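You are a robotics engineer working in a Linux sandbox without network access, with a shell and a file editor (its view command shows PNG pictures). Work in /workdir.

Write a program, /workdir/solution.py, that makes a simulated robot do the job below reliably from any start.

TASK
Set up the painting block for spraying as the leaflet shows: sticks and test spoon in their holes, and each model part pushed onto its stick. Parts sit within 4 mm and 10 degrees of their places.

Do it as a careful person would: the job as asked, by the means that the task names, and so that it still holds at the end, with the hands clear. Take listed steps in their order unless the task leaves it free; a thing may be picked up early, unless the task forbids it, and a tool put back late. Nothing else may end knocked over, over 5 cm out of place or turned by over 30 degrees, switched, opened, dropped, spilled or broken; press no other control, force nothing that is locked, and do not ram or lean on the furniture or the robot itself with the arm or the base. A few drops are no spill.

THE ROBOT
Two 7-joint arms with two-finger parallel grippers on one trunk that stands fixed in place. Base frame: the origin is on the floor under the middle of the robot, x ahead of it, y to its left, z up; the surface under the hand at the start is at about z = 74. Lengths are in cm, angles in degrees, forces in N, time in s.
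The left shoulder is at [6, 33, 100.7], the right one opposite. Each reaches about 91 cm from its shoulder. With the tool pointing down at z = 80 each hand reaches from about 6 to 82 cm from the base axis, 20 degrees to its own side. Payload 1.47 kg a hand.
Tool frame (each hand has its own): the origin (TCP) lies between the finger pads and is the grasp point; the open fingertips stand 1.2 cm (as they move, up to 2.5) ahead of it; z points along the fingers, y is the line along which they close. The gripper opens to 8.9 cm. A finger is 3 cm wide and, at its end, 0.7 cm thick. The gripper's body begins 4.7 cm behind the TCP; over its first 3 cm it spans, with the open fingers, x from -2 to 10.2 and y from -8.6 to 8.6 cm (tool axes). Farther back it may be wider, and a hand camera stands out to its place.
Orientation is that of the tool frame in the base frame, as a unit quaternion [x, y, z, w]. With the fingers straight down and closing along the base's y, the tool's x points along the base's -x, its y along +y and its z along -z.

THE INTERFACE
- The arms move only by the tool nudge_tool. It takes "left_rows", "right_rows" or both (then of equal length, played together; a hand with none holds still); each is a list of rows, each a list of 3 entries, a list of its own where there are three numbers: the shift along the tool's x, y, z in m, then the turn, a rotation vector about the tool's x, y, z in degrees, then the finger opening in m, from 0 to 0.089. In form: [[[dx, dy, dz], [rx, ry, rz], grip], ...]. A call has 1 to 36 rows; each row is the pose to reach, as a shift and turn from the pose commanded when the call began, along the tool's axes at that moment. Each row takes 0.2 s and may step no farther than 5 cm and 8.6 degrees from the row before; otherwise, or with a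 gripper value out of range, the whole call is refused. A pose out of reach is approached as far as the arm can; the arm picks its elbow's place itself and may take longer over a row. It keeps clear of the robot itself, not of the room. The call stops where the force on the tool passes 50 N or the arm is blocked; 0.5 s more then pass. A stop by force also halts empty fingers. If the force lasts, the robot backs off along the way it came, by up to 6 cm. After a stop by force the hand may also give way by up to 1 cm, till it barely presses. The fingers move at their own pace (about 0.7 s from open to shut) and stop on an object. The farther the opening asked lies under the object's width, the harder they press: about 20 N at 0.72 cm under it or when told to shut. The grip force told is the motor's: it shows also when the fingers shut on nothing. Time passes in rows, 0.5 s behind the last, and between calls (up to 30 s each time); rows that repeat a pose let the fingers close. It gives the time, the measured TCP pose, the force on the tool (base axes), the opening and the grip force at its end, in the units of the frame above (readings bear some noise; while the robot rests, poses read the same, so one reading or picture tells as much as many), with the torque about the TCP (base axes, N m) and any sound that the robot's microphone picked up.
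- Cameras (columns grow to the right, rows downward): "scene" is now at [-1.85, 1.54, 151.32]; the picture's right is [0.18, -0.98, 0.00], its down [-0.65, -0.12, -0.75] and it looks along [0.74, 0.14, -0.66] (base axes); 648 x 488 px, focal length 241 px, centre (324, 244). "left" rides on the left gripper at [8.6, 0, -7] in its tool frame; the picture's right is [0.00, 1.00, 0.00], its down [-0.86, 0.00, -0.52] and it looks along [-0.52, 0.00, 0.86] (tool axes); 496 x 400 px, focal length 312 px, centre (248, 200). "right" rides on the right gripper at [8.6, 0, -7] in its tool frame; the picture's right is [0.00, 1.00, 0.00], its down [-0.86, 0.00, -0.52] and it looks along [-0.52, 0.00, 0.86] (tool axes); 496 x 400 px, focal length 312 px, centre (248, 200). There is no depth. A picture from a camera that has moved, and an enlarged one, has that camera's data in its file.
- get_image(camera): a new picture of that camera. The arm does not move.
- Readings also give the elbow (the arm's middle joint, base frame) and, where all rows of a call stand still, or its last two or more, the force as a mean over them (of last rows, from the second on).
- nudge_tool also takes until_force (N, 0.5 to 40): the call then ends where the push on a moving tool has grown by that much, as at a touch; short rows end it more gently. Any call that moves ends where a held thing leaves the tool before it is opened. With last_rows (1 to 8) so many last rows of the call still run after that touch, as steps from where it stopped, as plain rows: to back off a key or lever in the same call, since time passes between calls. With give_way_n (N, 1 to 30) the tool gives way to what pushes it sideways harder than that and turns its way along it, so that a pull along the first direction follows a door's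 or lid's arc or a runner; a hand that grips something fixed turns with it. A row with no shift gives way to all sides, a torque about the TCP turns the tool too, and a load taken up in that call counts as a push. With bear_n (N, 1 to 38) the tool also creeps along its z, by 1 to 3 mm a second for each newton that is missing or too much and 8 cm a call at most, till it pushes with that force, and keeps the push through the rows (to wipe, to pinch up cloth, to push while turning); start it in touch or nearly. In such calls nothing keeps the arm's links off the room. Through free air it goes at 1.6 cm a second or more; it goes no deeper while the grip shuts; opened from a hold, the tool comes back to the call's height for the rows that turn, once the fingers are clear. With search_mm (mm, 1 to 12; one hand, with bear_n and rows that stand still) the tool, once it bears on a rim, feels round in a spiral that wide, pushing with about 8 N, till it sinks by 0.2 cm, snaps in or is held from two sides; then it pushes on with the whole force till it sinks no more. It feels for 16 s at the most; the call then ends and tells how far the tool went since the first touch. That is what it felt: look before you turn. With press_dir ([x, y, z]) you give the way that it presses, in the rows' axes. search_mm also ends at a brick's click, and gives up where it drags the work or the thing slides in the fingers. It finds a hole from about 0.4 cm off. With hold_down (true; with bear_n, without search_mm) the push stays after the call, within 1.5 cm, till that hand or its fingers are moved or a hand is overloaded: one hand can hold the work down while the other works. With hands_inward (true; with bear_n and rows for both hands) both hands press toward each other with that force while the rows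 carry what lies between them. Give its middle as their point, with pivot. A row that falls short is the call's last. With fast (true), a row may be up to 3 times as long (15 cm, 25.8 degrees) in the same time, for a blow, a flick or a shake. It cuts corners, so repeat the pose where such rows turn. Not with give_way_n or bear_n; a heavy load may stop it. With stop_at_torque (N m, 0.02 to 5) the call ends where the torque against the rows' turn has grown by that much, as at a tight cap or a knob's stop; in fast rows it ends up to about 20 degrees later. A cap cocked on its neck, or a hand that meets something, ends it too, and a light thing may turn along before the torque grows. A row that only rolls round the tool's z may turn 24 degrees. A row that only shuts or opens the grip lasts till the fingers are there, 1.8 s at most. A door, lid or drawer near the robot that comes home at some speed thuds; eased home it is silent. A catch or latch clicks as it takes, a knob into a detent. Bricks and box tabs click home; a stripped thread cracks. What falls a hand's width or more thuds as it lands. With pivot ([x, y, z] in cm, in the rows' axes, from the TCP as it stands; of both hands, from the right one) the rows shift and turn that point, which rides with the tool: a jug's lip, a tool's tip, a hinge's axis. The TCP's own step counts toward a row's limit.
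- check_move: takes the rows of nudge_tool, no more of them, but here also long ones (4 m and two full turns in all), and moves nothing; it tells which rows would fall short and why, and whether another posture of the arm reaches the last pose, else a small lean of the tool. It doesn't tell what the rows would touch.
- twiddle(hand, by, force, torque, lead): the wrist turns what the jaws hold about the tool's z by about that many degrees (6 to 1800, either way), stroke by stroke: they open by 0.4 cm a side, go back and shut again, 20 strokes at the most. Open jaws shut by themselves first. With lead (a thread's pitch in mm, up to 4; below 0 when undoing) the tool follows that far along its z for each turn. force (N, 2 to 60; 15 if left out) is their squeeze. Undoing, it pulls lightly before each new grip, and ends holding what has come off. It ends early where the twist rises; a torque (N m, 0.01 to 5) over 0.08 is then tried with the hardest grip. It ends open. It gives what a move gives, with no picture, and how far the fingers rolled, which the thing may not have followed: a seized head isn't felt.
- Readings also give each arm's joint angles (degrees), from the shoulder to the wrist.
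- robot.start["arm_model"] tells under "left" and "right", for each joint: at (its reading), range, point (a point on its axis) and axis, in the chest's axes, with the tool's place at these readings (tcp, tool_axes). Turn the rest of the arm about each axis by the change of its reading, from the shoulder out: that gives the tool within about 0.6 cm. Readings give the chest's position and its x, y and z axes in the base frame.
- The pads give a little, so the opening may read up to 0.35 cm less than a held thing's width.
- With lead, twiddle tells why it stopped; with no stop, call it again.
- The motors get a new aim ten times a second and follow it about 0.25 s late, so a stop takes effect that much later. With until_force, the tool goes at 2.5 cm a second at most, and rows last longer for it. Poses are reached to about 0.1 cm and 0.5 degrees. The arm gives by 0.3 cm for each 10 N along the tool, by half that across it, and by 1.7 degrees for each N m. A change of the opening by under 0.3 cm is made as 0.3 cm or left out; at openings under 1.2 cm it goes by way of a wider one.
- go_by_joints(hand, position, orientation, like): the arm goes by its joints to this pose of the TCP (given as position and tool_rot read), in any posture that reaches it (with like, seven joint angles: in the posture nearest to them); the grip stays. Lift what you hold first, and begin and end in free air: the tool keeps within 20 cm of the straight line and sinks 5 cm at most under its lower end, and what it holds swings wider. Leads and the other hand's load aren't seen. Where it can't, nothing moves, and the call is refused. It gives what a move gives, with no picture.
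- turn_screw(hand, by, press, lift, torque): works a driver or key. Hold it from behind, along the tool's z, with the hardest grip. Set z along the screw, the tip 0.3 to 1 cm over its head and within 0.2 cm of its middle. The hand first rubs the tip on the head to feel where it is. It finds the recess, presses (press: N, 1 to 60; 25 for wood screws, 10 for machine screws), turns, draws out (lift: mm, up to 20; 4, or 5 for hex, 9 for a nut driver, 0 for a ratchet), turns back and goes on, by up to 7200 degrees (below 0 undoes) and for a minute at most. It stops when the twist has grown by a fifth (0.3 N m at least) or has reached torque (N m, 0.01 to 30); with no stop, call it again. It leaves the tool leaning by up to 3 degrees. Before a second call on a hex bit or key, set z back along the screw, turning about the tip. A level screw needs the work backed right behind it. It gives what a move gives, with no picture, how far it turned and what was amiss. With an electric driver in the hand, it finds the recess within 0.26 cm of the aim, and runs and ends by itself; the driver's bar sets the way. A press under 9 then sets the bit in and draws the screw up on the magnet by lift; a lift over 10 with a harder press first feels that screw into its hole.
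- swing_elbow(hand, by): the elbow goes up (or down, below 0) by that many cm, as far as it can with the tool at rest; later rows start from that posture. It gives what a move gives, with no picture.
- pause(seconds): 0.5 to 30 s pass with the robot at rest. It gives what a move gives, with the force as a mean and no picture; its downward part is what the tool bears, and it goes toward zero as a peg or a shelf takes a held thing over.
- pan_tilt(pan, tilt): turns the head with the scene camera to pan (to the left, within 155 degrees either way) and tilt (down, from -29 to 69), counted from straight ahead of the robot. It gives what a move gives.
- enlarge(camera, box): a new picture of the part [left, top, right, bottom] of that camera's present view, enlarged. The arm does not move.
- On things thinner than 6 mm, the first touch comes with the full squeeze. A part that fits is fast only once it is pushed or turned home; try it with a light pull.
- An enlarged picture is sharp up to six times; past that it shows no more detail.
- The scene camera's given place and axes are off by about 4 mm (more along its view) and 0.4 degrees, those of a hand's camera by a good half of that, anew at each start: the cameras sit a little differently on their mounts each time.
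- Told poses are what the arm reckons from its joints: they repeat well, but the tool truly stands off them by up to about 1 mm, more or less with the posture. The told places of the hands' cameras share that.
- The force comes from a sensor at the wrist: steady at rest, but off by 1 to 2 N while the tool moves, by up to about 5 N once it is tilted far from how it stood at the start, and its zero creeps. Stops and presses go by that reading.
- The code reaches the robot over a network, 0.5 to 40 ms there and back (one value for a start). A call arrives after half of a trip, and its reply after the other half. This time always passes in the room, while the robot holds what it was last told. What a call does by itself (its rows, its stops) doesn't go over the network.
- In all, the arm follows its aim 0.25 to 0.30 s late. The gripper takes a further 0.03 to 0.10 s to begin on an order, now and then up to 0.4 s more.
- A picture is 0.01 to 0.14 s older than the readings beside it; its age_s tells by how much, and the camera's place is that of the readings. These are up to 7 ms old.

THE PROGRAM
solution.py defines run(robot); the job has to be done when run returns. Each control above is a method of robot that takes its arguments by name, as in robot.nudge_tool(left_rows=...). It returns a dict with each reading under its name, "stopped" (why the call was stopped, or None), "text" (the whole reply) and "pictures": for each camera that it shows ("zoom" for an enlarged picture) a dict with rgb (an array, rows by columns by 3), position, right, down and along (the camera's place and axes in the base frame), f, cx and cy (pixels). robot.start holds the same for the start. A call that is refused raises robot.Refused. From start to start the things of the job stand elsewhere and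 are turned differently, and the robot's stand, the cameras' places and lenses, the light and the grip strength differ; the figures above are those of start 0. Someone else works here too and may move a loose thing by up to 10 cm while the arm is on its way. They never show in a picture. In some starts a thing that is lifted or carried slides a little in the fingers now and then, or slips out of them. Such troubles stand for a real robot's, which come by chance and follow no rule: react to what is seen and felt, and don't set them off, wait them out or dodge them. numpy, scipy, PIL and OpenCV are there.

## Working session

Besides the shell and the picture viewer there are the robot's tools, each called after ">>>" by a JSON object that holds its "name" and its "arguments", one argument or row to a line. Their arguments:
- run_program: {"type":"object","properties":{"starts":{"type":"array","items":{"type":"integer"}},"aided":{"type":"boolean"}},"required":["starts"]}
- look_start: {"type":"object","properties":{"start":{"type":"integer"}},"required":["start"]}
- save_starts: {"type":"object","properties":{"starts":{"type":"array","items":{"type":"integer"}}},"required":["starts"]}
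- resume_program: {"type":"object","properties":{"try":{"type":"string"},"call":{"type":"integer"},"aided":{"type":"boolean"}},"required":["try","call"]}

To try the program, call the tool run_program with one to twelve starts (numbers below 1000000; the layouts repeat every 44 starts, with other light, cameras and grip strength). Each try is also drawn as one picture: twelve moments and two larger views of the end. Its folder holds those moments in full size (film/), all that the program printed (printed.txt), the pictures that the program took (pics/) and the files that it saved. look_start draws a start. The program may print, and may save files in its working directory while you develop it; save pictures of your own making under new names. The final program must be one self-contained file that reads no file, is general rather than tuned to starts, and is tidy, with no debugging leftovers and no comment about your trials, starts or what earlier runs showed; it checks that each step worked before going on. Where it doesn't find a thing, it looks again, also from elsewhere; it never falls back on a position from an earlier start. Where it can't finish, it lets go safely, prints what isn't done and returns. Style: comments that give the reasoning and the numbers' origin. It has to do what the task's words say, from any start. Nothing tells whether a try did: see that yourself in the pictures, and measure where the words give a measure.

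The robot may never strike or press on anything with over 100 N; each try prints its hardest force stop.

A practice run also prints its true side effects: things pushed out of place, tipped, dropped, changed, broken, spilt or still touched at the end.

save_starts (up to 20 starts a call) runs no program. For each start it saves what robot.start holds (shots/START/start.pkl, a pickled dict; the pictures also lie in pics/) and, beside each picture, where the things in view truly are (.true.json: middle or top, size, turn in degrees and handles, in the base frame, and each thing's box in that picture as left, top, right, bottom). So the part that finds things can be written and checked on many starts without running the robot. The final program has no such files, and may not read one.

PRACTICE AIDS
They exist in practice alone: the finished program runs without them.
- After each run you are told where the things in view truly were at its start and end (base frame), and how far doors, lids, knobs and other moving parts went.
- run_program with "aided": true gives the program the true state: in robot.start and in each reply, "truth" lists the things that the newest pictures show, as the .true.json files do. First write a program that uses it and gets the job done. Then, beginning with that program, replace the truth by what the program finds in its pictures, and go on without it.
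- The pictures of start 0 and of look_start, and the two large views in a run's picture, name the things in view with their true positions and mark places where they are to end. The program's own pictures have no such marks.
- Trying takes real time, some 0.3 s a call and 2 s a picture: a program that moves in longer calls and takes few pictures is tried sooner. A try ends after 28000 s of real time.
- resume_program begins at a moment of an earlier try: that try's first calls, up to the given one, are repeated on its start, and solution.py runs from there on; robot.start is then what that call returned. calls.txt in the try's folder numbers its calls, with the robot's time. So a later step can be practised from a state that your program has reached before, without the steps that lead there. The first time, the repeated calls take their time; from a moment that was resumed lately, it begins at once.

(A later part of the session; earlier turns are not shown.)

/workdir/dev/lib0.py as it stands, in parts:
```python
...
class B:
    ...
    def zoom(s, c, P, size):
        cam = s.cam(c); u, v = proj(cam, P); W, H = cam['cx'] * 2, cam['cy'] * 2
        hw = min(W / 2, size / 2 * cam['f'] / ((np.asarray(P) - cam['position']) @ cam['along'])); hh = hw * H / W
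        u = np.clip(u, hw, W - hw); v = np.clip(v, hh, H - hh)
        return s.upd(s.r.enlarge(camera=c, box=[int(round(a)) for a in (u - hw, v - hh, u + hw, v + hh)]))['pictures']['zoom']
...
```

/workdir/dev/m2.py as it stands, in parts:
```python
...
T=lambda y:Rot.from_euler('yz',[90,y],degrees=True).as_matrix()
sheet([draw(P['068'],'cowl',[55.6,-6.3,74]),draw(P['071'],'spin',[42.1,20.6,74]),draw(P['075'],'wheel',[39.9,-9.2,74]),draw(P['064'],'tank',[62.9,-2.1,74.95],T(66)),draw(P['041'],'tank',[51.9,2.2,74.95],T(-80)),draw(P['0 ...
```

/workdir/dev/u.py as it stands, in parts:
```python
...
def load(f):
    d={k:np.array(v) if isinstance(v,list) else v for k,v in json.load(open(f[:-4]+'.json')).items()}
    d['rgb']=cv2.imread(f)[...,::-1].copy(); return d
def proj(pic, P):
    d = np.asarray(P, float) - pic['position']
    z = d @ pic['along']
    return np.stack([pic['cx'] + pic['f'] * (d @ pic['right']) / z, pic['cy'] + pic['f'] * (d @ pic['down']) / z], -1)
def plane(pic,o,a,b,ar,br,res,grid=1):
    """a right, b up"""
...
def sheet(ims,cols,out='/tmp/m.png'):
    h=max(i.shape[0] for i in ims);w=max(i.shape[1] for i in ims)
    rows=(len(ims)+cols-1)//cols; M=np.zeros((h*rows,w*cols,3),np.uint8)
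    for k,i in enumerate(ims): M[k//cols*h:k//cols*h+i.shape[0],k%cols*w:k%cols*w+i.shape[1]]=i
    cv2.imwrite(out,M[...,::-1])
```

View /tmp/m.png

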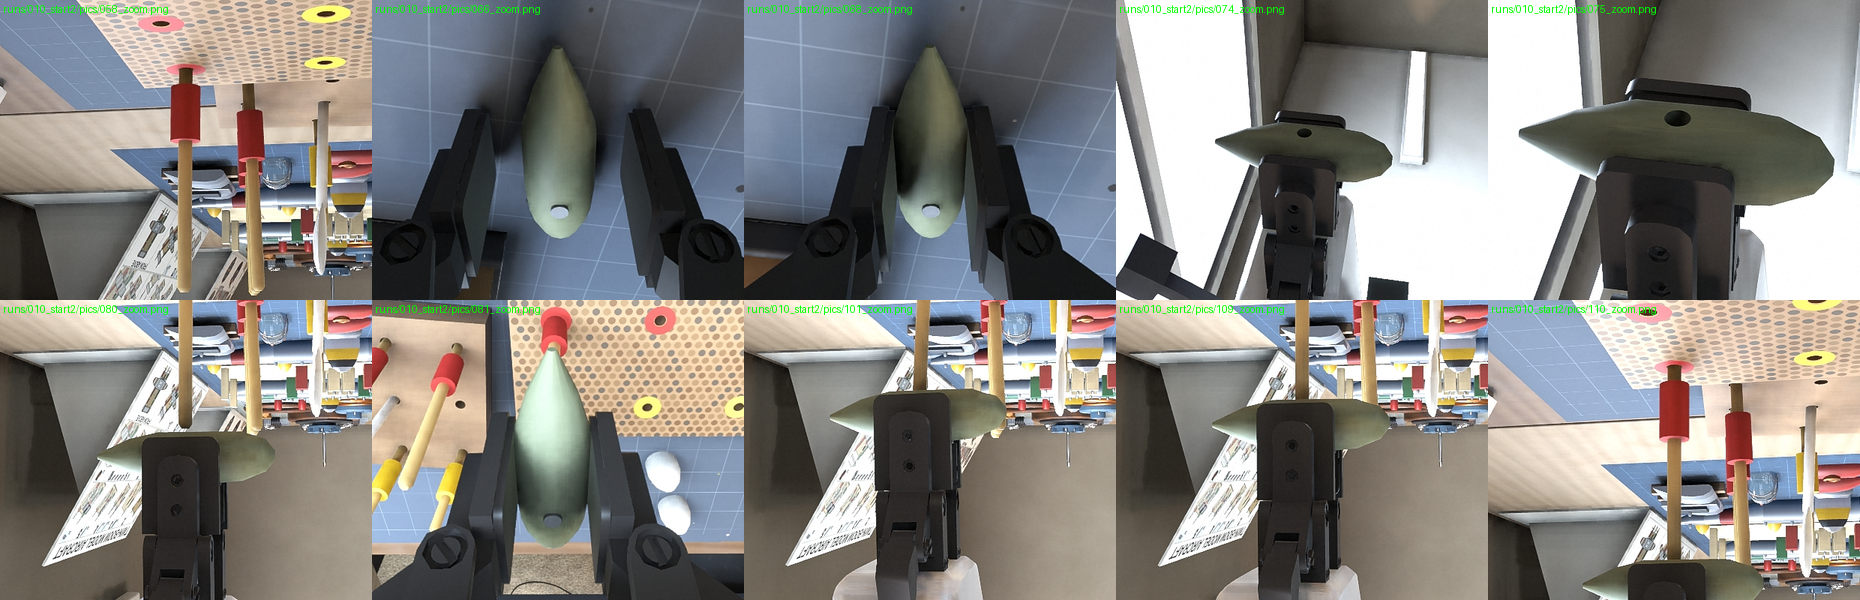

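>>> {"name": "run_program", "arguments": {
  "starts": [0,1,3,6,7,10,11,13],
  "aided": true
}}

```text
start 0: the program ran to its end; ended at 21 s after 20 calls; force stops 0; side effects: none; picture: runs/011_start0/film.png
truly, at the start (base frame, cm): painting block middle [64.5, 20.2, 75.8], turned 107.0 degrees; short painting stick middle [55.5, 46.5, 78.8], turned -86.0 degrees; model wheel middle [55.3, -9.6, 74.7], turned 68.0 degrees; short painting stick middle [55.8, 42.3, 78.9], turned -86.0 degrees; model spinner middle [47.8, 21.3, 75.4], turned 28.0 degrees; short painting stick middle [56.1, 38.0, 78.9], turned -86.0 degrees; model wheel middle [47.3, 11.7, 74.7], turned 152.0 degrees; model spinner middle [63.0, -2.7, 75.4], turned -75.0 degrees; tall painting stick middle [60.3, 38.2, 80.8], turned -86.0 degrees; primed drop tank middle [51.4, 0.3, 75.1], turned -80.0 degrees; tall painting stick middle [64.0, 47.1, 80.8], turned -86.0 degrees; round cowling middle [51.1, 30.1, 75.1], turned 172.0 degrees; tall painting stick middle [64.3, 42.8, 80.8], turned -86.0 degrees; primed drop tank middle [71.1, 0.5, 75.1], turned -107.0 degrees; tall painting stick middle [64.6, 38.5, 80.8], turned -86.0 degrees; round cowling middle [77.5, -6.0, 75.1], turned 0.0 degrees
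truly, at the end (base frame, cm): painting block middle [64.5, 20.2, 75.8], turned 107.0 degrees; short painting stick middle [55.5, 46.5, 78.8], turned -86.0 degrees; model wheel middle [55.3, -9.6, 74.7], turned 68.0 degrees; model spinner middle [47.8, 21.3, 75.4], turned 28.0 degrees; short painting stick middle [56.1, 38.0, 78.9], turned -86.0 degrees; model wheel middle [47.3, 11.7, 74.7], turned 152.0 degrees; model spinner middle [63.0, -2.7, 75.4], turned -75.0 degrees; tall painting stick middle [60.3, 38.2, 80.8], turned -86.0 degrees; primed drop tank middle [51.4, 0.3, 75.1], turned -80.0 degrees; tall painting stick middle [64.0, 47.1, 80.8], turned -86.0 degrees; round cowling middle [51.1, 30.1, 75.1], turned 172.0 degrees; tall painting stick middle [64.3, 42.8, 80.8], turned -86.0 degrees; primed drop tank middle [71.1, 0.5, 75.1], turned -107.0 degrees; tall painting stick middle [64.6, 38.5, 80.8], turned -86.0 degrees; round cowling middle [77.5, -6.0, 75.1], turned 0.0 degrees; test spoon middle [60.3, 42.7, 80.3], turned -86.0 degrees
35.9138879776001

start 1: the program ran to its end; ended at 20 s after 20 calls; force stops 0; side effects: none; picture: runs/011_start1/film.png
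truly, at the start (base frame, cm): painting block middle [63.6, 11.0, 75.8], turned -167.0 degrees; short painting stick middle [44.8, 40.6, 78.8], turned -81.0 degrees; model wheel middle [51.0, 24.2, 74.7], turned 49.0 degrees; short painting stick middle [45.4, 36.4, 78.9], turned -81.0 degrees; model spinner middle [45.6, 6.0, 75.4], turned -84.0 degrees; short painting stick middle [46.1, 32.2, 78.9], turned -81.0 degrees; model wheel middle [45.4, -12.4, 74.7], turned -25.0 degrees; short painting stick middle [49.0, 41.3, 78.9], turned -81.0 degrees; model spinner middle [51.7, -1.4, 75.4], turned 141.0 degrees; tall painting stick middle [50.3, 32.7, 80.8], turned -81.0 degrees; primed drop tank middle [81.0, -13.1, 75.1], turned -95.0 degrees; tall painting stick middle [53.3, 41.8, 80.8], turned -81.0 degrees; round cowling middle [70.6, -4.2, 75.1], turned 52.0 degrees; tall painting stick middle [53.9, 37.6, 80.8], turned -81.0 degrees; primed drop tank middle [71.8, -12.3, 75.1], turned -41.0 degrees; tall painting stick middle [54.5, 33.3, 80.8], turned -81.0 degrees
truly, at the end (base frame, cm): painting block middle [63.6, 11.0, 75.8], turned -167.0 degrees; short painting stick middle [44.8, 40.6, 78.8], turned -81.0 degrees; model wheel middle [51.0, 24.2, 74.7], turned 49.0 degrees; short painting stick middle [45.4, 36.4, 78.9], turned -81.0 degrees; model spinner middle [45.6, 6.0, 75.4], turned -84.0 degrees; short painting stick middle [46.1, 32.2, 78.9], turned -81.0 degrees; model wheel middle [45.4, -12.4, 74.7], turned -25.0 degrees; short painting stick middle [49.0, 41.3, 78.9], turned -81.0 degrees; model spinner middle [51.7, -1.4, 75.4], turned 141.0 degrees; tall painting stick middle [50.3, 32.7, 80.8], turned -81.0 degrees; primed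 drop tank middle [81.0, -13.1, 75.1], turned -95.0 degrees; tall painting stick middle [53.3, 41.8, 80.8], turned -81.0 degrees; round cowling middle [70.6, -4.2, 75.1], turned 52.0 degrees; tall painting stick middle [53.9, 37.6, 80.8], turned -81.0 degrees; primed drop tank middle [71.8, -12.3, 75.1], turned -41.0 degrees; tall painting stick middle [54.5, 33.3, 80.8], turned -81.0 degrees
35.94945955276489

start 3: the program ran to its end; ended at 19 s after 20 calls; force stops 0; side effects: none; picture: runs/011_start3/film.png
truly, at the start (base frame, cm): painting block middle [63.4, 17.7, 75.8], turned -90.0 degrees; short painting stick middle [55.4, 42.4, 78.8], turned -90.0 degrees; model wheel middle [52.4, 16.8, 74.7], turned 164.0 degrees; short painting stick middle [55.4, 38.2, 78.9], turned -90.0 degrees; model spinner middle [47.1, -10.2, 75.4], turned 153.0 degrees; short painting stick middle [55.4, 33.9, 78.9], turned -90.0 degrees; model wheel middle [45.4, 18.2, 74.7], turned -59.0 degrees; short painting stick middle [59.7, 42.5, 78.9], turned -90.0 degrees; model spinner middle [73.3, 12.0, 75.4], turned -100.0 degrees; tall painting stick middle [59.6, 33.8, 80.8], turned -90.0 degrees; primed drop tank middle [48.4, 1.6, 75.1], turned -76.0 degrees; tall painting stick middle [63.9, 42.4, 80.8], turned -90.0 degrees; round cowling middle [49.8, 10.9, 75.1], turned 88.0 degrees; tall painting stick middle [63.9, 38.1, 80.8], turned -90.0 degrees; primed drop tank middle [78.0, -12.6, 75.1], turned -28.0 degrees; tall painting stick middle [63.9, 33.8, 80.8], turned -90.0 degrees
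truly, at the end (base frame, cm): painting block middle [63.4, 17.7, 75.8], turned -90.0 degrees; short painting stick middle [55.4, 42.4, 78.8], turned -90.0 degrees; model wheel middle [52.4, 16.8, 74.7], turned 164.0 degrees; short painting stick middle [55.4, 38.2, 78.9], turned -90.0 degrees; model spinner middle [47.1, -10.2, 75.4], turned 153.0 degrees; short painting stick middle [55.4, 33.9, 78.9], turned -90.0 degrees; model wheel middle [45.4, 18.2, 74.7], turned -59.0 degrees; short painting stick middle [59.7, 42.5, 78.9], turned -90.0 degrees; model spinner middle [73.3, 12.0, 75.4], turned -100.0 degrees; tall painting stick middle [59.6, 33.8, 80.8], turned -90.0 degrees; primed drop tank middle [48.4, 1.6, 75.1], turned -76.0 degrees; tall painting stick middle [63.9, 42.4, 80.8], turned -90.0 degrees; round cowling middle [49.8, 10.9, 75.1], turned 88.0 degrees; tall painting stick middle [63.9, 38.1, 80.8], turned -90.0 degrees; primed drop tank middle [78.0, -12.6, 75.1], turned -28.0 degrees; tall painting stick middle [63.9, 33.8, 80.8], turned -90.0 degrees
33.98646330833435

start 6: the program ran to its end; ended at 20 s after 20 calls; force stops 0; side effects: none; picture: runs/011_start6/film.png
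truly, at the start (base frame, cm): painting block middle [67.6, 4.0, 75.8], turned -81.0 degrees; short painting stick middle [49.3, 31.6, 78.8], turned -91.0 degrees; model wheel middle [48.3, -22.7, 74.7], turned 95.0 degrees; short painting stick middle [49.3, 27.4, 78.9], turned -91.0 degrees; model spinner middle [52.2, 8.5, 75.4], turned -64.0 degrees; short painting stick middle [49.2, 23.1, 78.9], turned -91.0 degrees; model wheel middle [64.8, -14.4, 74.7], turned -56.0 degrees; short painting stick middle [53.6, 31.6, 78.9], turned -91.0 degrees; model spinner middle [54.2, 17.1, 75.4], turned -31.0 degrees; tall painting stick middle [53.5, 22.9, 80.8], turned -91.0 degrees; primed drop tank middle [52.1, -12.6, 75.1], turned -42.0 degrees; tall painting stick middle [57.9, 31.5, 80.8], turned -91.0 degrees; round cowling middle [51.6, 0.1, 75.1], turned 39.0 degrees; tall painting stick middle [57.8, 27.2, 80.8], turned -91.0 degrees; primed drop tank middle [90.2, -23.1, 75.1], turned -17.0 degrees; tall painting stick middle [57.8, 22.9, 80.8], turned -91.0 degrees
truly, at the end (base frame, cm): painting block middle [67.6, 4.0, 75.8], turned -81.0 degrees; short painting stick middle [49.3, 31.6, 78.8], turned -91.0 degrees; model wheel middle [48.3, -22.7, 74.7], turned 95.0 degrees; short painting stick middle [49.3, 27.4, 78.9], turned -91.0 degrees; model spinner middle [52.2, 8.5, 75.4], turned -64.0 degrees; short painting stick middle [49.2, 23.1, 78.9], turned -91.0 degrees; model wheel middle [64.8, -14.4, 74.7], turned -56.0 degrees; short painting stick middle [53.6, 31.6, 78.9], turned -91.0 degrees; model spinner middle [54.2, 17.1, 75.4], turned -31.0 degrees; tall painting stick middle [53.5, 22.9, 80.8], turned -91.0 degrees; primed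 drop tank middle [52.1, -12.6, 75.1], turned -42.0 degrees; tall painting stick middle [57.9, 31.5, 80.8], turned -91.0 degrees; round cowling middle [51.6, 0.1, 75.1], turned 39.0 degrees; tall painting stick middle [57.8, 27.2, 80.8], turned -91.0 degrees; primed drop tank middle [90.2, -23.1, 75.1], turned -17.0 degrees; tall painting stick middle [57.8, 22.9, 80.8], turned -91.0 degrees
28.249049186706543

start 7: the program ran to its end; ended at 21 s after 20 calls; force stops 0; side effects: none; picture: runs/011_start7/film.png
truly, at the start (base frame, cm): painting block middle [53.8, 21.0, 75.8], turned -90.0 degrees; short painting stick middle [34.9, 46.6, 78.8], turned -92.0 degrees; model wheel middle [49.2, -0.1, 74.7], turned -35.0 degrees; short painting stick middle [34.7, 42.4, 78.9], turned -92.0 degrees; model spinner middle [62.1, -2.3, 75.4], turned 64.0 degrees; short painting stick middle [34.5, 38.1, 78.9], turned -92.0 degrees; model wheel middle [37.4, -0.3, 74.7], turned -129.0 degrees; short painting stick middle [39.2, 46.5, 78.9], turned -92.0 degrees; model spinner middle [37.0, 23.2, 75.4], turned -46.0 degrees; tall painting stick middle [38.8, 37.8, 80.8], turned -92.0 degrees; primed drop tank middle [38.9, 7.2, 75.1], turned 41.0 degrees; tall painting stick middle [43.4, 46.2, 80.8], turned -92.0 degrees; round cowling middle [42.6, 15.2, 75.1], turned 136.0 degrees; tall painting stick middle [43.2, 41.9, 80.8], turned -92.0 degrees; primed drop tank middle [62.0, 8.4, 75.1], turned 89.0 degrees; tall painting stick middle [43.1, 37.6, 80.8], turned -92.0 degrees
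truly, at the end (base frame, cm): painting block middle [53.8, 21.0, 75.8], turned -90.0 degrees; short painting stick middle [34.9, 46.6, 78.8], turned -92.0 degrees; model wheel middle [49.2, -0.1, 74.7], turned -35.0 degrees; short painting stick middle [34.7, 42.4, 78.9], turned -92.0 degrees; model spinner middle [62.1, -2.3, 75.4], turned 64.0 degrees; short painting stick middle [34.5, 38.1, 78.9], turned -92.0 degrees; model wheel middle [37.4, -0.3, 74.7], turned -129.0 degrees; short painting stick middle [39.2, 46.5, 78.9], turned -92.0 degrees; model spinner middle [37.0, 23.2, 75.4], turned -46.0 degrees; tall painting stick middle [38.8, 37.8, 80.8], turned -92.0 degrees; primed drop tank middle [38.9, 7.2, 75.1], turned 41.0 degrees; tall painting stick middle [43.4, 46.2, 80.8], turned -92.0 degrees; round cowling middle [42.6, 15.2, 75.1], turned 136.0 degrees; tall painting stick middle [43.2, 41.9, 80.8], turned -92.0 degrees; primed drop tank middle [62.0, 8.4, 75.1], turned 89.0 degrees; tall painting stick middle [43.1, 37.6, 80.8], turned -92.0 degrees
38.22030162811279

start 10: the program ran to its end; ended at 21 s after 20 calls; force stops 0; side effects: none; picture: runs/011_start10/film.png
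truly, at the start (base frame, cm): painting block middle [68.5, 0.6, 75.8], turned -85.0 degrees; short painting stick middle [59.3, 28.0, 78.8], turned -91.0 degrees; model wheel middle [51.2, -12.7, 74.7], turned 5.0 degrees; short painting stick middle [59.3, 23.7, 78.9], turned -91.0 degrees; model spinner middle [68.0, -17.0, 75.4], turned -88.0 degrees; short painting stick middle [59.2, 19.4, 78.9], turned -91.0 degrees; model wheel middle [54.6, -2.8, 74.7], turned -56.0 degrees; short painting stick middle [63.6, 28.0, 78.9], turned -91.0 degrees; model spinner middle [53.1, 2.7, 75.4], turned -89.0 degrees; tall painting stick middle [63.5, 19.3, 80.8], turned -91.0 degrees; primed drop tank middle [80.8, -7.3, 75.1], turned 80.0 degrees; tall painting stick middle [67.9, 27.8, 80.8], turned -91.0 degrees; round cowling middle [60.3, -21.5, 75.1], turned -35.0 degrees; tall painting stick middle [67.8, 23.5, 80.8], turned -91.0 degrees; primed drop tank middle [78.7, -22.3, 75.1], turned -149.0 degrees; tall painting stick middle [67.8, 19.2, 80.8], turned -91.0 degrees
truly, at the end (base frame, cm): painting block middle [68.5, 0.6, 75.8], turned -85.0 degrees; short painting stick middle [59.3, 28.0, 78.8], turned -91.0 degrees; model wheel middle [51.2, -12.7, 74.7], turned 5.0 degrees; short painting stick middle [59.3, 23.7, 78.9], turned -91.0 degrees; model spinner middle [68.0, -17.0, 75.4], turned -88.0 degrees; short painting stick middle [59.2, 19.4, 78.9], turned -91.0 degrees; model wheel middle [54.6, -2.8, 74.7], turned -56.0 degrees; short painting stick middle [63.6, 28.0, 78.9], turned -91.0 degrees; model spinner middle [53.1, 2.7, 75.4], turned -89.0 degrees; tall painting stick middle [63.5, 19.3, 80.8], turned -91.0 degrees; primed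 drop tank middle [80.8, -7.3, 75.1], turned 80.0 degrees; tall painting stick middle [67.9, 27.8, 80.8], turned -91.0 degrees; round cowling middle [60.3, -21.5, 75.1], turned -35.0 degrees; tall painting stick middle [67.8, 23.5, 80.8], turned -91.0 degrees; primed drop tank middle [78.7, -22.3, 75.1], turned -149.0 degrees; tall painting stick middle [67.8, 19.2, 80.8], turned -91.0 degrees
25.422736883163452

start 11: the program ran to its end; ended at 21 s after 20 calls; force stops 0; side effects: none; picture: runs/011_start11/film.png
truly, at the start (base frame, cm): painting block middle [73.2, 17.8, 75.8], turned -25.0 degrees; short painting stick middle [68.1, 42.1, 78.8], turned -100.0 degrees; model wheel middle [54.9, 24.1, 74.7], turned 110.0 degrees; short painting stick middle [67.4, 37.9, 78.9], turned -100.0 degrees; model spinner middle [84.9, -7.4, 75.4], turned -83.0 degrees; short painting stick middle [66.6, 33.7, 78.9], turned -100.0 degrees; model wheel middle [73.0, -4.0, 74.7], turned -127.0 degrees; short painting stick middle [72.4, 41.4, 78.9], turned -100.0 degrees; model spinner middle [73.7, -10.3, 75.4], turned -173.0 degrees; tall painting stick middle [70.8, 32.9, 80.8], turned -100.0 degrees; primed drop tank middle [83.2, 0.1, 75.1], turned -136.0 degrees; tall painting stick middle [76.6, 40.6, 80.8], turned -100.0 degrees; round cowling middle [61.8, -15.7, 75.1], turned -54.0 degrees; tall painting stick middle [75.8, 36.3, 80.8], turned -100.0 degrees; primed drop tank middle [56.5, -7.0, 75.1], turned -60.0 degrees; tall painting stick middle [75.0, 32.1, 80.8], turned -100.0 degrees
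truly, at the end (base frame, cm): painting block middle [73.2, 17.8, 75.8], turned -25.0 degrees; short painting stick middle [68.1, 42.1, 78.8], turned -100.0 degrees; model wheel middle [54.9, 24.1, 74.7], turned 110.0 degrees; short painting stick middle [67.4, 37.9, 78.9], turned -100.0 degrees; model spinner middle [84.9, -7.4, 75.4], turned -83.0 degrees; short painting stick middle [66.6, 33.7, 78.9], turned -100.0 degrees; model wheel middle [73.0, -4.0, 74.7], turned -127.0 degrees; short painting stick middle [72.4, 41.4, 78.9], turned -100.0 degrees; model spinner middle [73.7, -10.3, 75.4], turned -173.0 degrees; tall painting stick middle [70.8, 32.9, 80.8], turned -100.0 degrees; primed drop tank middle [83.2, 0.1, 75.1], turned -136.0 degrees; tall painting stick middle [76.6, 40.6, 80.8], turned -100.0 degrees; round cowling middle [61.8, -15.7, 75.1], turned -54.0 degrees; tall painting stick middle [75.8, 36.3, 80.8], turned -100.0 degrees; primed drop tank middle [56.5, -7.0, 75.1], turned -60.0 degrees; tall painting stick middle [75.0, 32.1, 80.8], turned -100.0 degrees
26.08358407020569

start 13: the program ran to its end; ended at 20 s after 20 calls; force stops 0; side effects: none; picture: runs/011_start13/film.png
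truly, at the start (base frame, cm): painting block middle [65.2, 10.9, 75.8], turned -88.0 degrees; short painting stick middle [52.6, 35.9, 78.8], turned -88.0 degrees; model wheel middle [48.0, 10.1, 74.7], turned 121.0 degrees; short painting stick middle [52.8, 31.7, 78.9], turned -88.0 degrees; model spinner middle [62.8, -5.6, 75.4], turned -171.0 degrees; short painting stick middle [52.9, 27.4, 78.9], turned -88.0 degrees; model wheel middle [74.0, -19.4, 74.7], turned 14.0 degrees; short painting stick middle [56.9, 36.1, 78.9], turned -88.0 degrees; model spinner middle [45.0, -3.0, 75.4], turned 95.0 degrees; tall painting stick middle [57.2, 27.4, 80.8], turned -88.0 degrees; primed drop tank middle [59.3, -14.0, 75.1], turned -59.0 degrees; tall painting stick middle [61.2, 36.2, 80.8], turned -88.0 degrees; round cowling middle [44.5, -14.6, 75.1], turned 100.0 degrees; tall painting stick middle [61.3, 31.9, 80.8], turned -88.0 degrees; primed drop tank middle [73.1, -9.1, 75.1], turned 86.0 degrees; tall painting stick middle [61.5, 27.6, 80.8], turned -88.0 degrees
truly, at the end (base frame, cm): painting block middle [65.2, 10.9, 75.8], turned -88.0 degrees; short painting stick middle [52.6, 35.9, 78.8], turned -88.0 degrees; model wheel middle [48.0, 10.1, 74.7], turned 121.0 degrees; short painting stick middle [52.8, 31.7, 78.9], turned -88.0 degrees; model spinner middle [62.8, -5.6, 75.4], turned -171.0 degrees; short painting stick middle [52.9, 27.4, 78.9], turned -88.0 degrees; model wheel middle [74.0, -19.4, 74.7], turned 14.0 degrees; short painting stick middle [56.9, 36.1, 78.9], turned -88.0 degrees; model spinner middle [45.0, -3.0, 75.4], turned 95.0 degrees; tall painting stick middle [57.2, 27.4, 80.8], turned -88.0 degrees; primed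 drop tank middle [59.3, -14.0, 75.1], turned -59.0 degrees; tall painting stick middle [61.2, 36.2, 80.8], turned -88.0 degrees; round cowling middle [44.5, -14.6, 75.1], turned 100.0 degrees; tall painting stick middle [61.3, 31.9, 80.8], turned -88.0 degrees; primed drop tank middle [73.1, -9.1, 75.1], turned 86.0 degrees; tall painting stick middle [61.5, 27.6, 80.8], turned -88.0 degrees
25.42593741416931
```

```bash
cd /workdir; ls runs; ls runs/$(ls runs | tail -1)/{.,pics} | grep -v json | tr '\n' ' '
```

```text
002_start1
003_start5
004_start5
005_start2
006_start2
007_start2
008_start2
009_start2
010_start2
011_start0
011_start1
011_start10
011_start11
011_start13
011_start3
011_start6
011_start7
runs/011_start7/.: calls.txt film film.png pics printed.txt solution.py truth.pkl  runs/011_start7/pics: 000_left.png 000_right.png 000_scene.png 005_scene.png 006_zoom.png 007_zoom.png 008_zoom.png 009_zoom.png 010_zoom.png 012_left.png 014_left.png 017_left.png 021_right.png 023_right.png 
```

```bash
cd /workdir; ls runs/008_start2/pics/*zoom.png | tail -3; sed -i "s/P\['071'\]/load(fs[-2])/; s/P\['075'\]/load(fs[-1])/" dev/m2.py; python3 dev/m2.py
python3 - <<'E'
import sys; sys.path.insert(0,'dev')
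from u import *
ims=[]
for s in (0,1,3,6,7,10,11,13):
    ims.append(load(sorted(glob.glob(f'runs/011_start{s}/pics/*zoom.png'))[-1])['rgb'][40:440,76:572])
    ims.append(load(sorted(glob.glob(f'runs/011_start{s}/pics/*right.png'))[-2])['rgb'])
sheet(ims,4,'/tmp/m2.png')
E
```

```text
runs/008_start2/pics/068_zoom.png
runs/008_start2/pics/072_zoom.png
runs/008_start2/pics/075_zoom.png
cowl [np.float64(0.060000000000000386), np.float64(-0.09999999999999976)]
spin [np.float64(0.02000000000000035), np.float64(-0.21999999999999986)]
wheel [np.float64(0.060000000000000386), np.float64(-0.1599999999999998)]
tank [np.float64(0.04000000000000037), np.float64(-0.23999999999999988)]
tank [np.float64(-0.07999999999999974), np.float64(-0.07999999999999974)]
wheel [np.float64(-0.05999999999999972), np.float64(-0.07999999999999974)]
```

View /tmp/m.png

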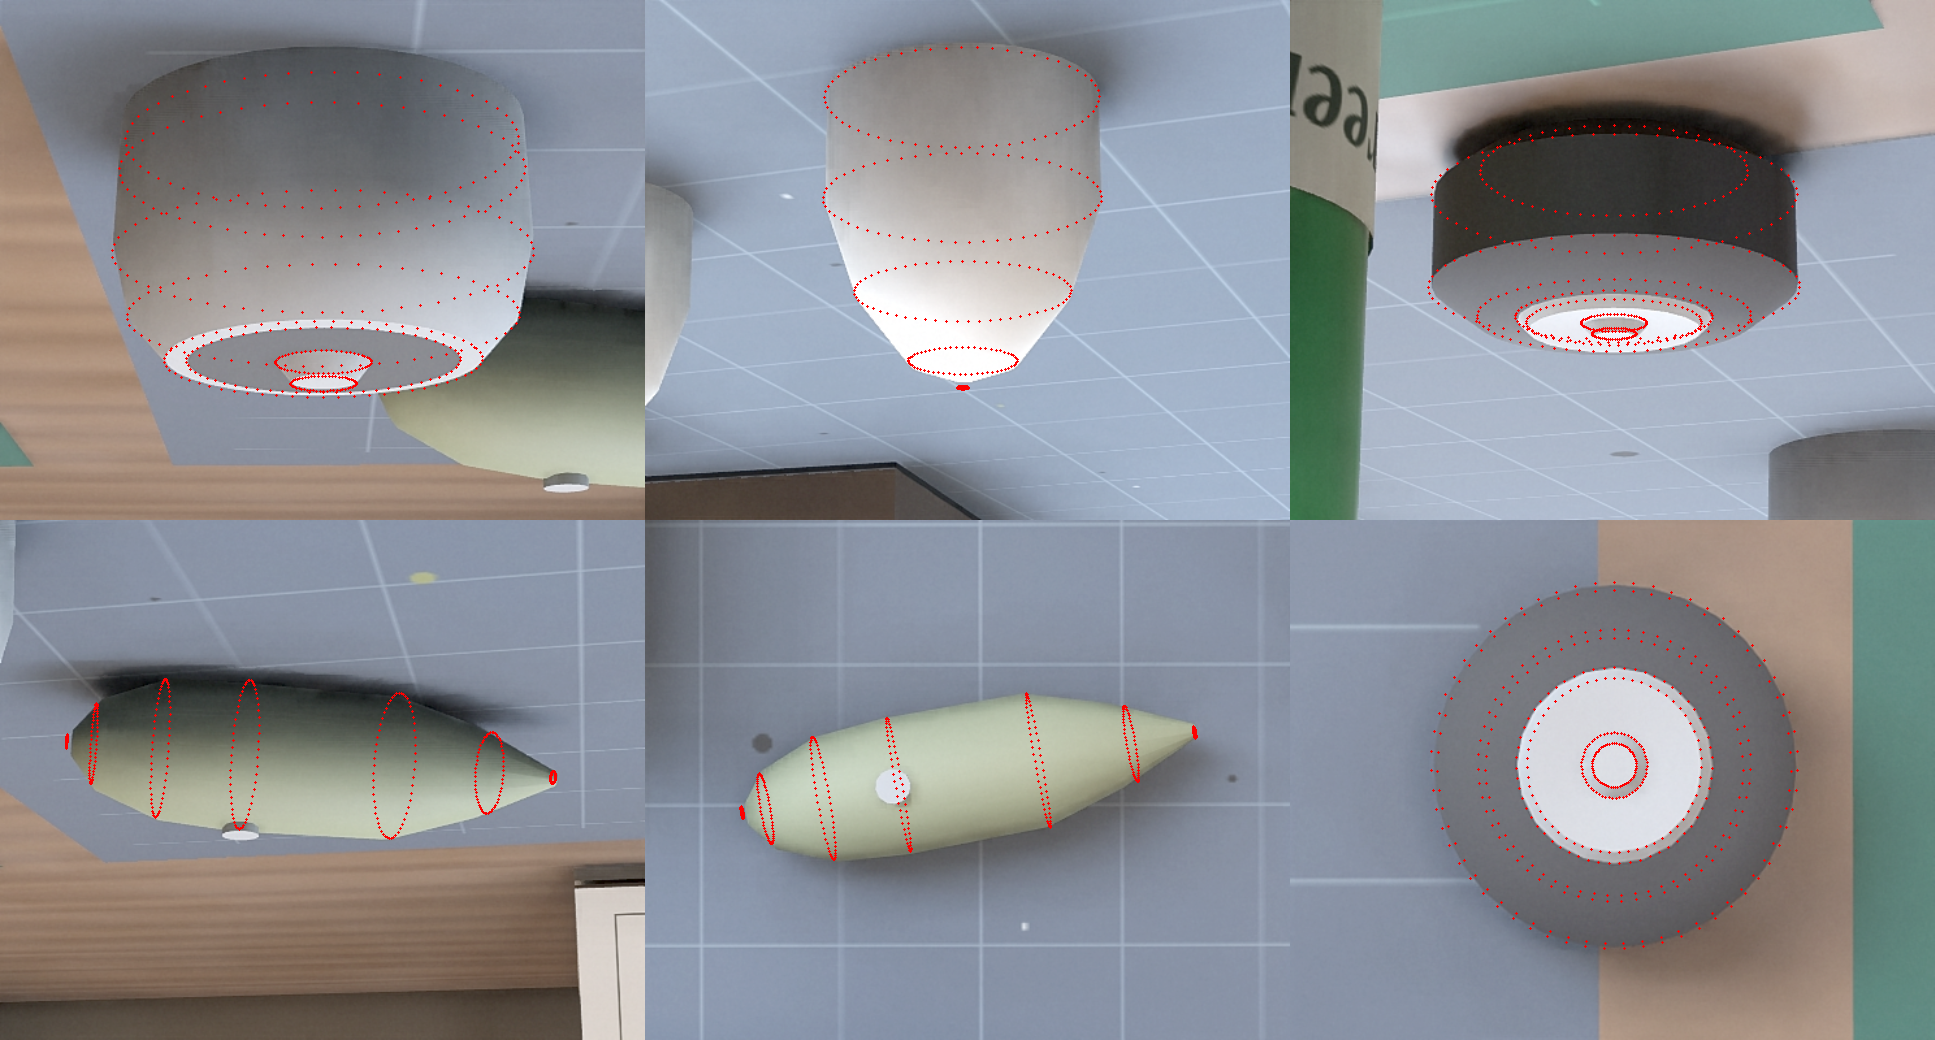

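View /tmp/m2.png

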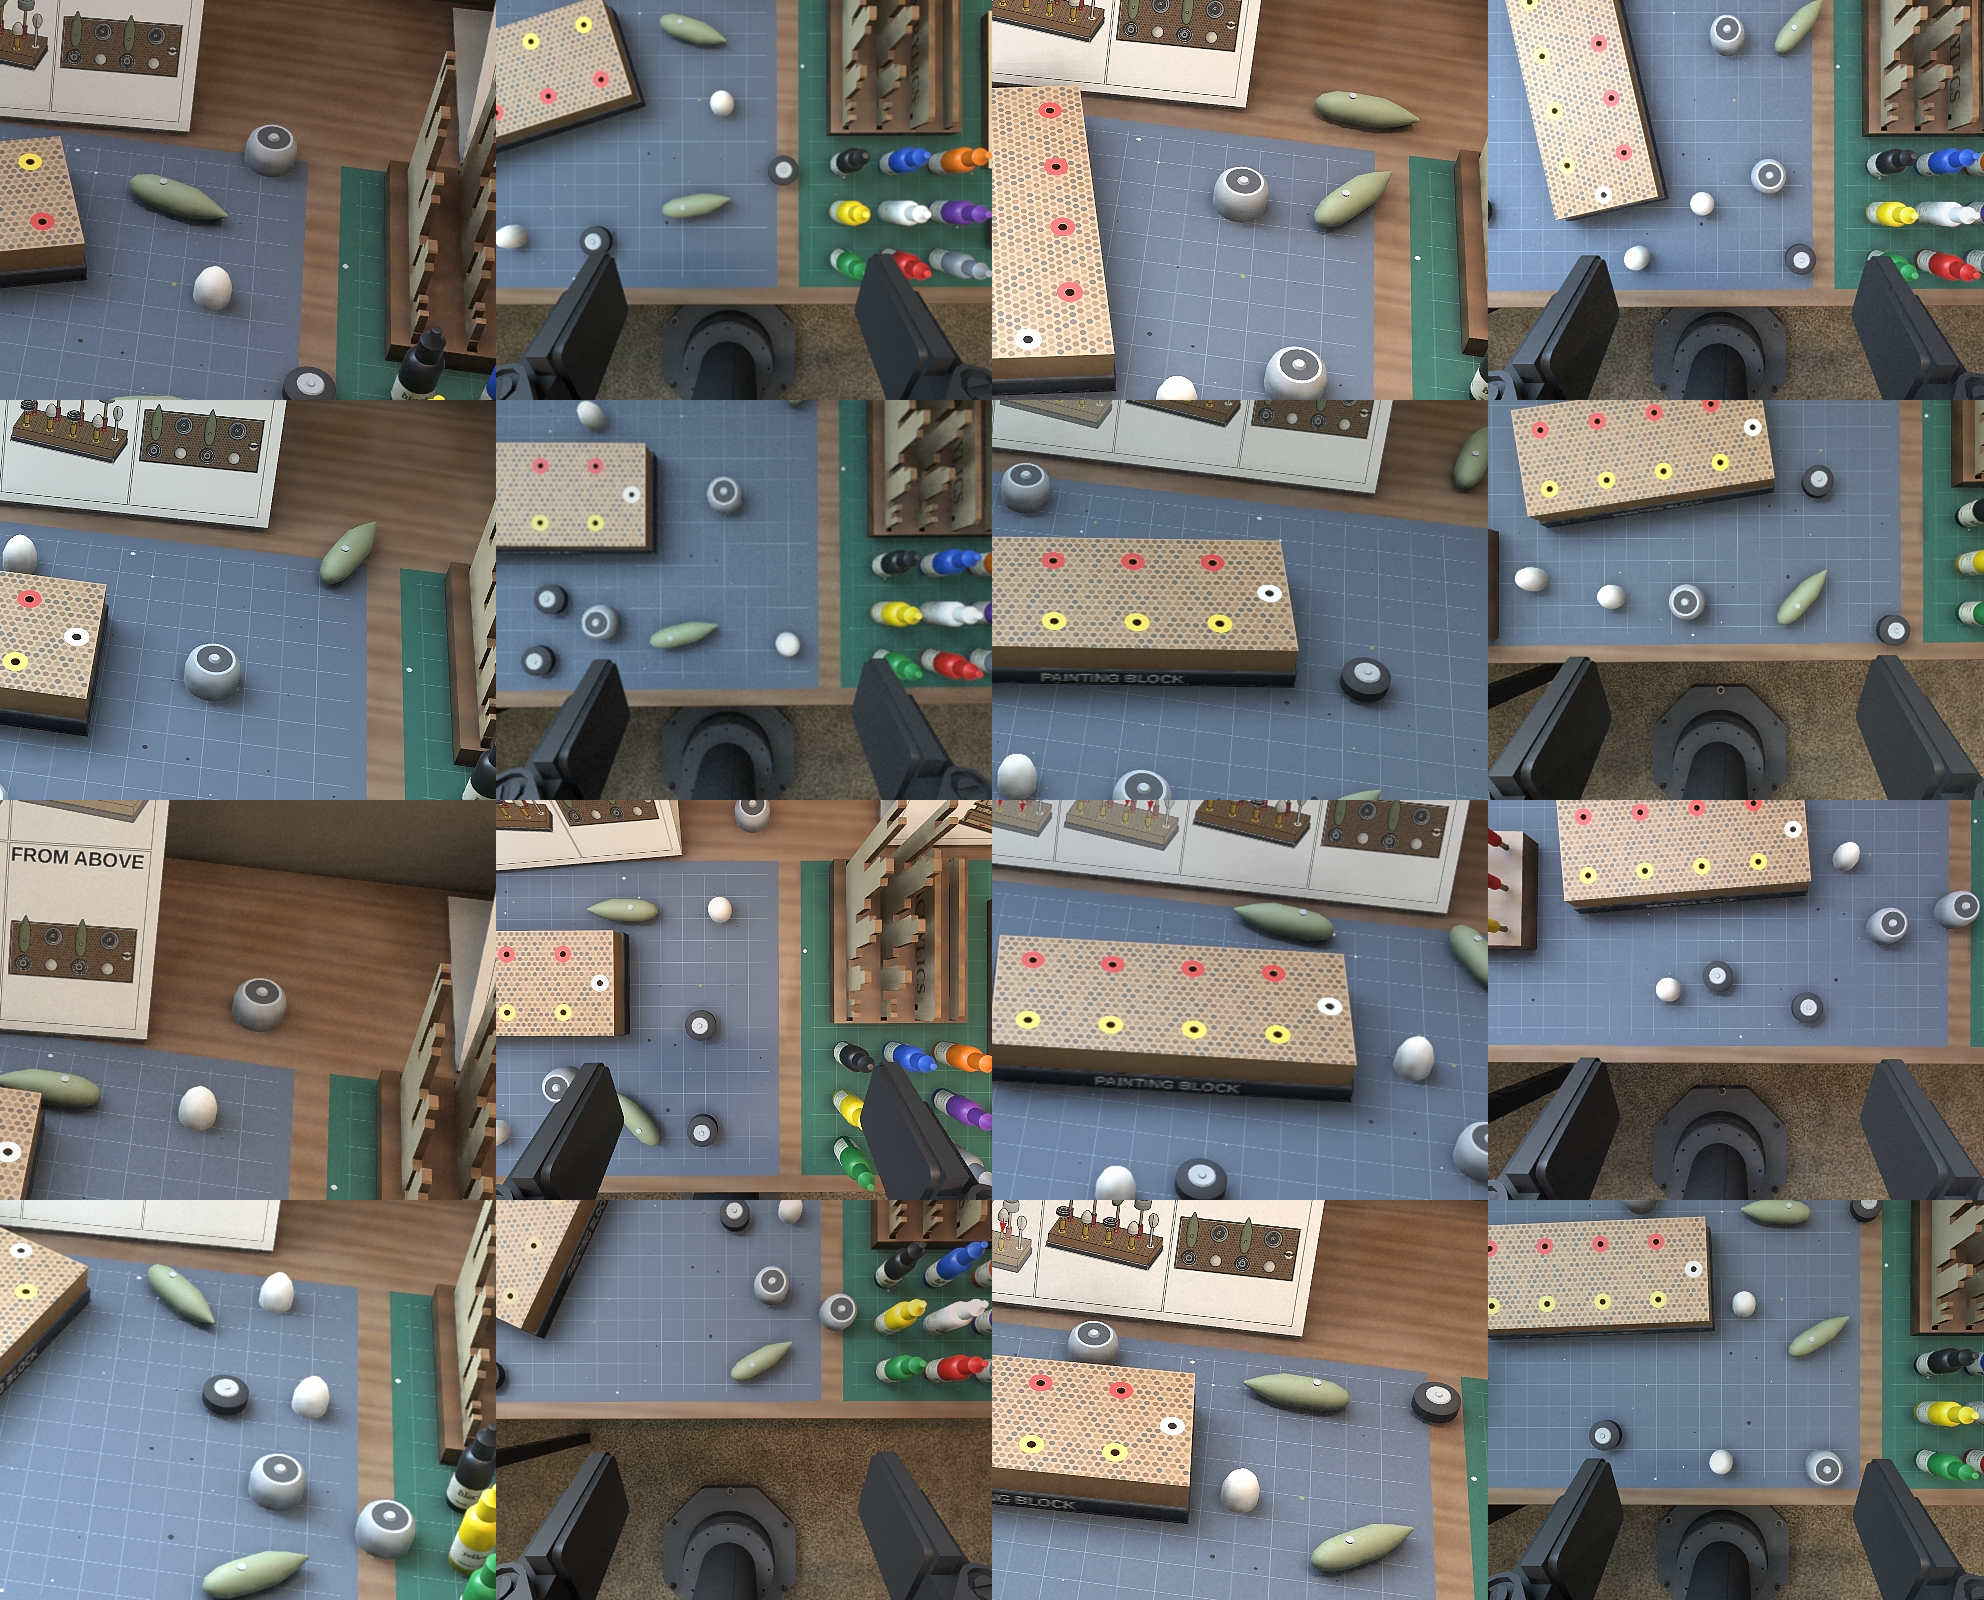

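```bash
cd /workdir; cat > dev/m3.py <<'E'
import sys; sys.path.insert(0,'dev')
from u import *
import pickle
from scipy.spatial.transform import Rotation as Rot
x=pickle.load(open('/tmp/calL.pkl','rb'))
def fix(p,x):
    M=np.stack([p['right'],p['down'],p['along']],1); M2=M@Rot.from_rotvec(x[3:6],degrees=True).as_matrix()
    return dict(p,position=p['position']+M@x[:3],right=M2[:,0],down=M2[:,1],along=M2[:,2])
f7=sorted(glob.glob('runs/007_start2/pics/*zoom.png')); sc=load(sorted(glob.glob('runs/007_start2/pics/*scene.png'))[-1])
P=lambda n:load(f'runs/008_start2/pics/{n}_zoom.png')
a=np.radians(-95)
ims=[plane(sc,[0,0,74],[0,-1,0],[1,0,0],(-75,45),(25,115),5,5),
 plane(P('050'),[0,0,74],[0,-1,0],[1,0,0],(-5,45),(35,80),10,2),
 plane(P('052'),[0,-15.8,0],[1,0,0],[0,0,1],(35,85),(70,100),12,2),
 plane(fix(load(f7[-2]),x),[55.6,41.8,76.45],[np.cos(a),np.sin(a),0],[-np.sin(a),np.cos(a),0],(-8,8),(-7.5,7.5),30,1),
 load(f7[3])['rgb'][:450,:600],
 plane(fix(load(f7[4]),x),[58.8,21,77.45],[0,-1,0],[1,0,0],(-15,15),(-8,8),20)]
sheet(ims,3)
def back(p,uv,z):
    uv=np.asarray(uv,float)
    d=p['along']+(uv[...,:1]-p['cx'])/p['f']*p['right']+(uv[...,1:]-p['cy'])/p['f']*p['down']
    return p['position']+d*(z-p['position'][2])/d[...,2:]
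for s in (0,1,3,6,7,10,11,13):
    p=load(sorted(glob.glob(f'runs/011_start{s}/pics/*scene.png'))[-1]); l=np.log(cv2.GaussianBlur(p['rgb'],(0,0),1)+8.)
    m=((l[...,2]-l[...,0]>.12)&(l[...,2]-l[...,1]>.06)).astype(np.uint8); n,lab,st,ce=cv2.connectedComponentsWithStats(m)
    k=min([i for i in range(1,n) if st[i,4]>2000],key=lambda i:np.hypot(*(ce[i]-[324,244])))
    W=back(p,np.argwhere(lab==k)[:,::-1]+.5,74); r=cv2.minAreaRect(W[:,:2].astype(np.float32))
    g=p['rgb'].min(2); m=(g>np.median(g[lab==k])*1.15).astype(np.uint8); n,lab,st,ce=cv2.connectedComponentsWithStats(cv2.morphologyEx(m,cv2.MORPH_CLOSE,np.ones((2,2))))
    u=proj(p,[r[0][0]+26,r[0][1],86]); k=min([i for i in range(1,n) if st[i,4]>1500],key=lambda i:np.hypot(*(ce[i]-u)))
    h=cv2.convexHull(np.argwhere(lab==k)[:,::-1].astype(np.int32)); q=cv2.approxPolyDP(h,6,True)[:,0].astype(float); q=q[np.argsort(q[:,1])]
    out=''
    if len(q)==4:
        B=back(p,q[2:],74); w=np.linalg.norm(B[0]-B[1]); z=min(np.arange(85,115,.1),key=lambda z:abs(np.linalg.norm(np.diff(back(p,q[:2],z),axis=0))-w)); T=back(p,q[:2],z)
        out=(B.mean(0)[:2]-r[0],round(w,1),T.mean(0)-B.mean(0),np.degrees(np.arctan((B[0]-B[1])[0]/(B[0]-B[1])[1])).round(1))
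    print(s,np.array(r[0]),np.array(r[1]),round(r[2],1),*out)
E
python3 dev/m3.py
```

```text
0 [59.2  20.96] [59.82 35.94] 89.3 [18.57 -0.05] 42.0 [15.41  0.77 25.6 ] -2.6
1 [61.33 16.12] [60.58 36.7 ] 89.9
3 [59.77 16.61] [36.05 59.84] 0.4 [20.32 -1.64] 41.7 [14.75  0.38 25.9 ] -1.3
6 [65.65  6.52] [36.71 59.8 ] 0.3
7 [48.29 21.21] [59.12 35.04] 89.1 [17.18  1.6 ] 41.5 [14.91  0.91 25.5 ] -4.0
10 [64.69  0.15] [35.84 60.78] 0.4 [19.45  0.24] 41.3 [13.99  0.13 26.5 ] -0.8
11 [68.59 16.15] [35.39 60.64] 0.5
13 [59.53 11.23] [35.68 59.34] 0.1
```

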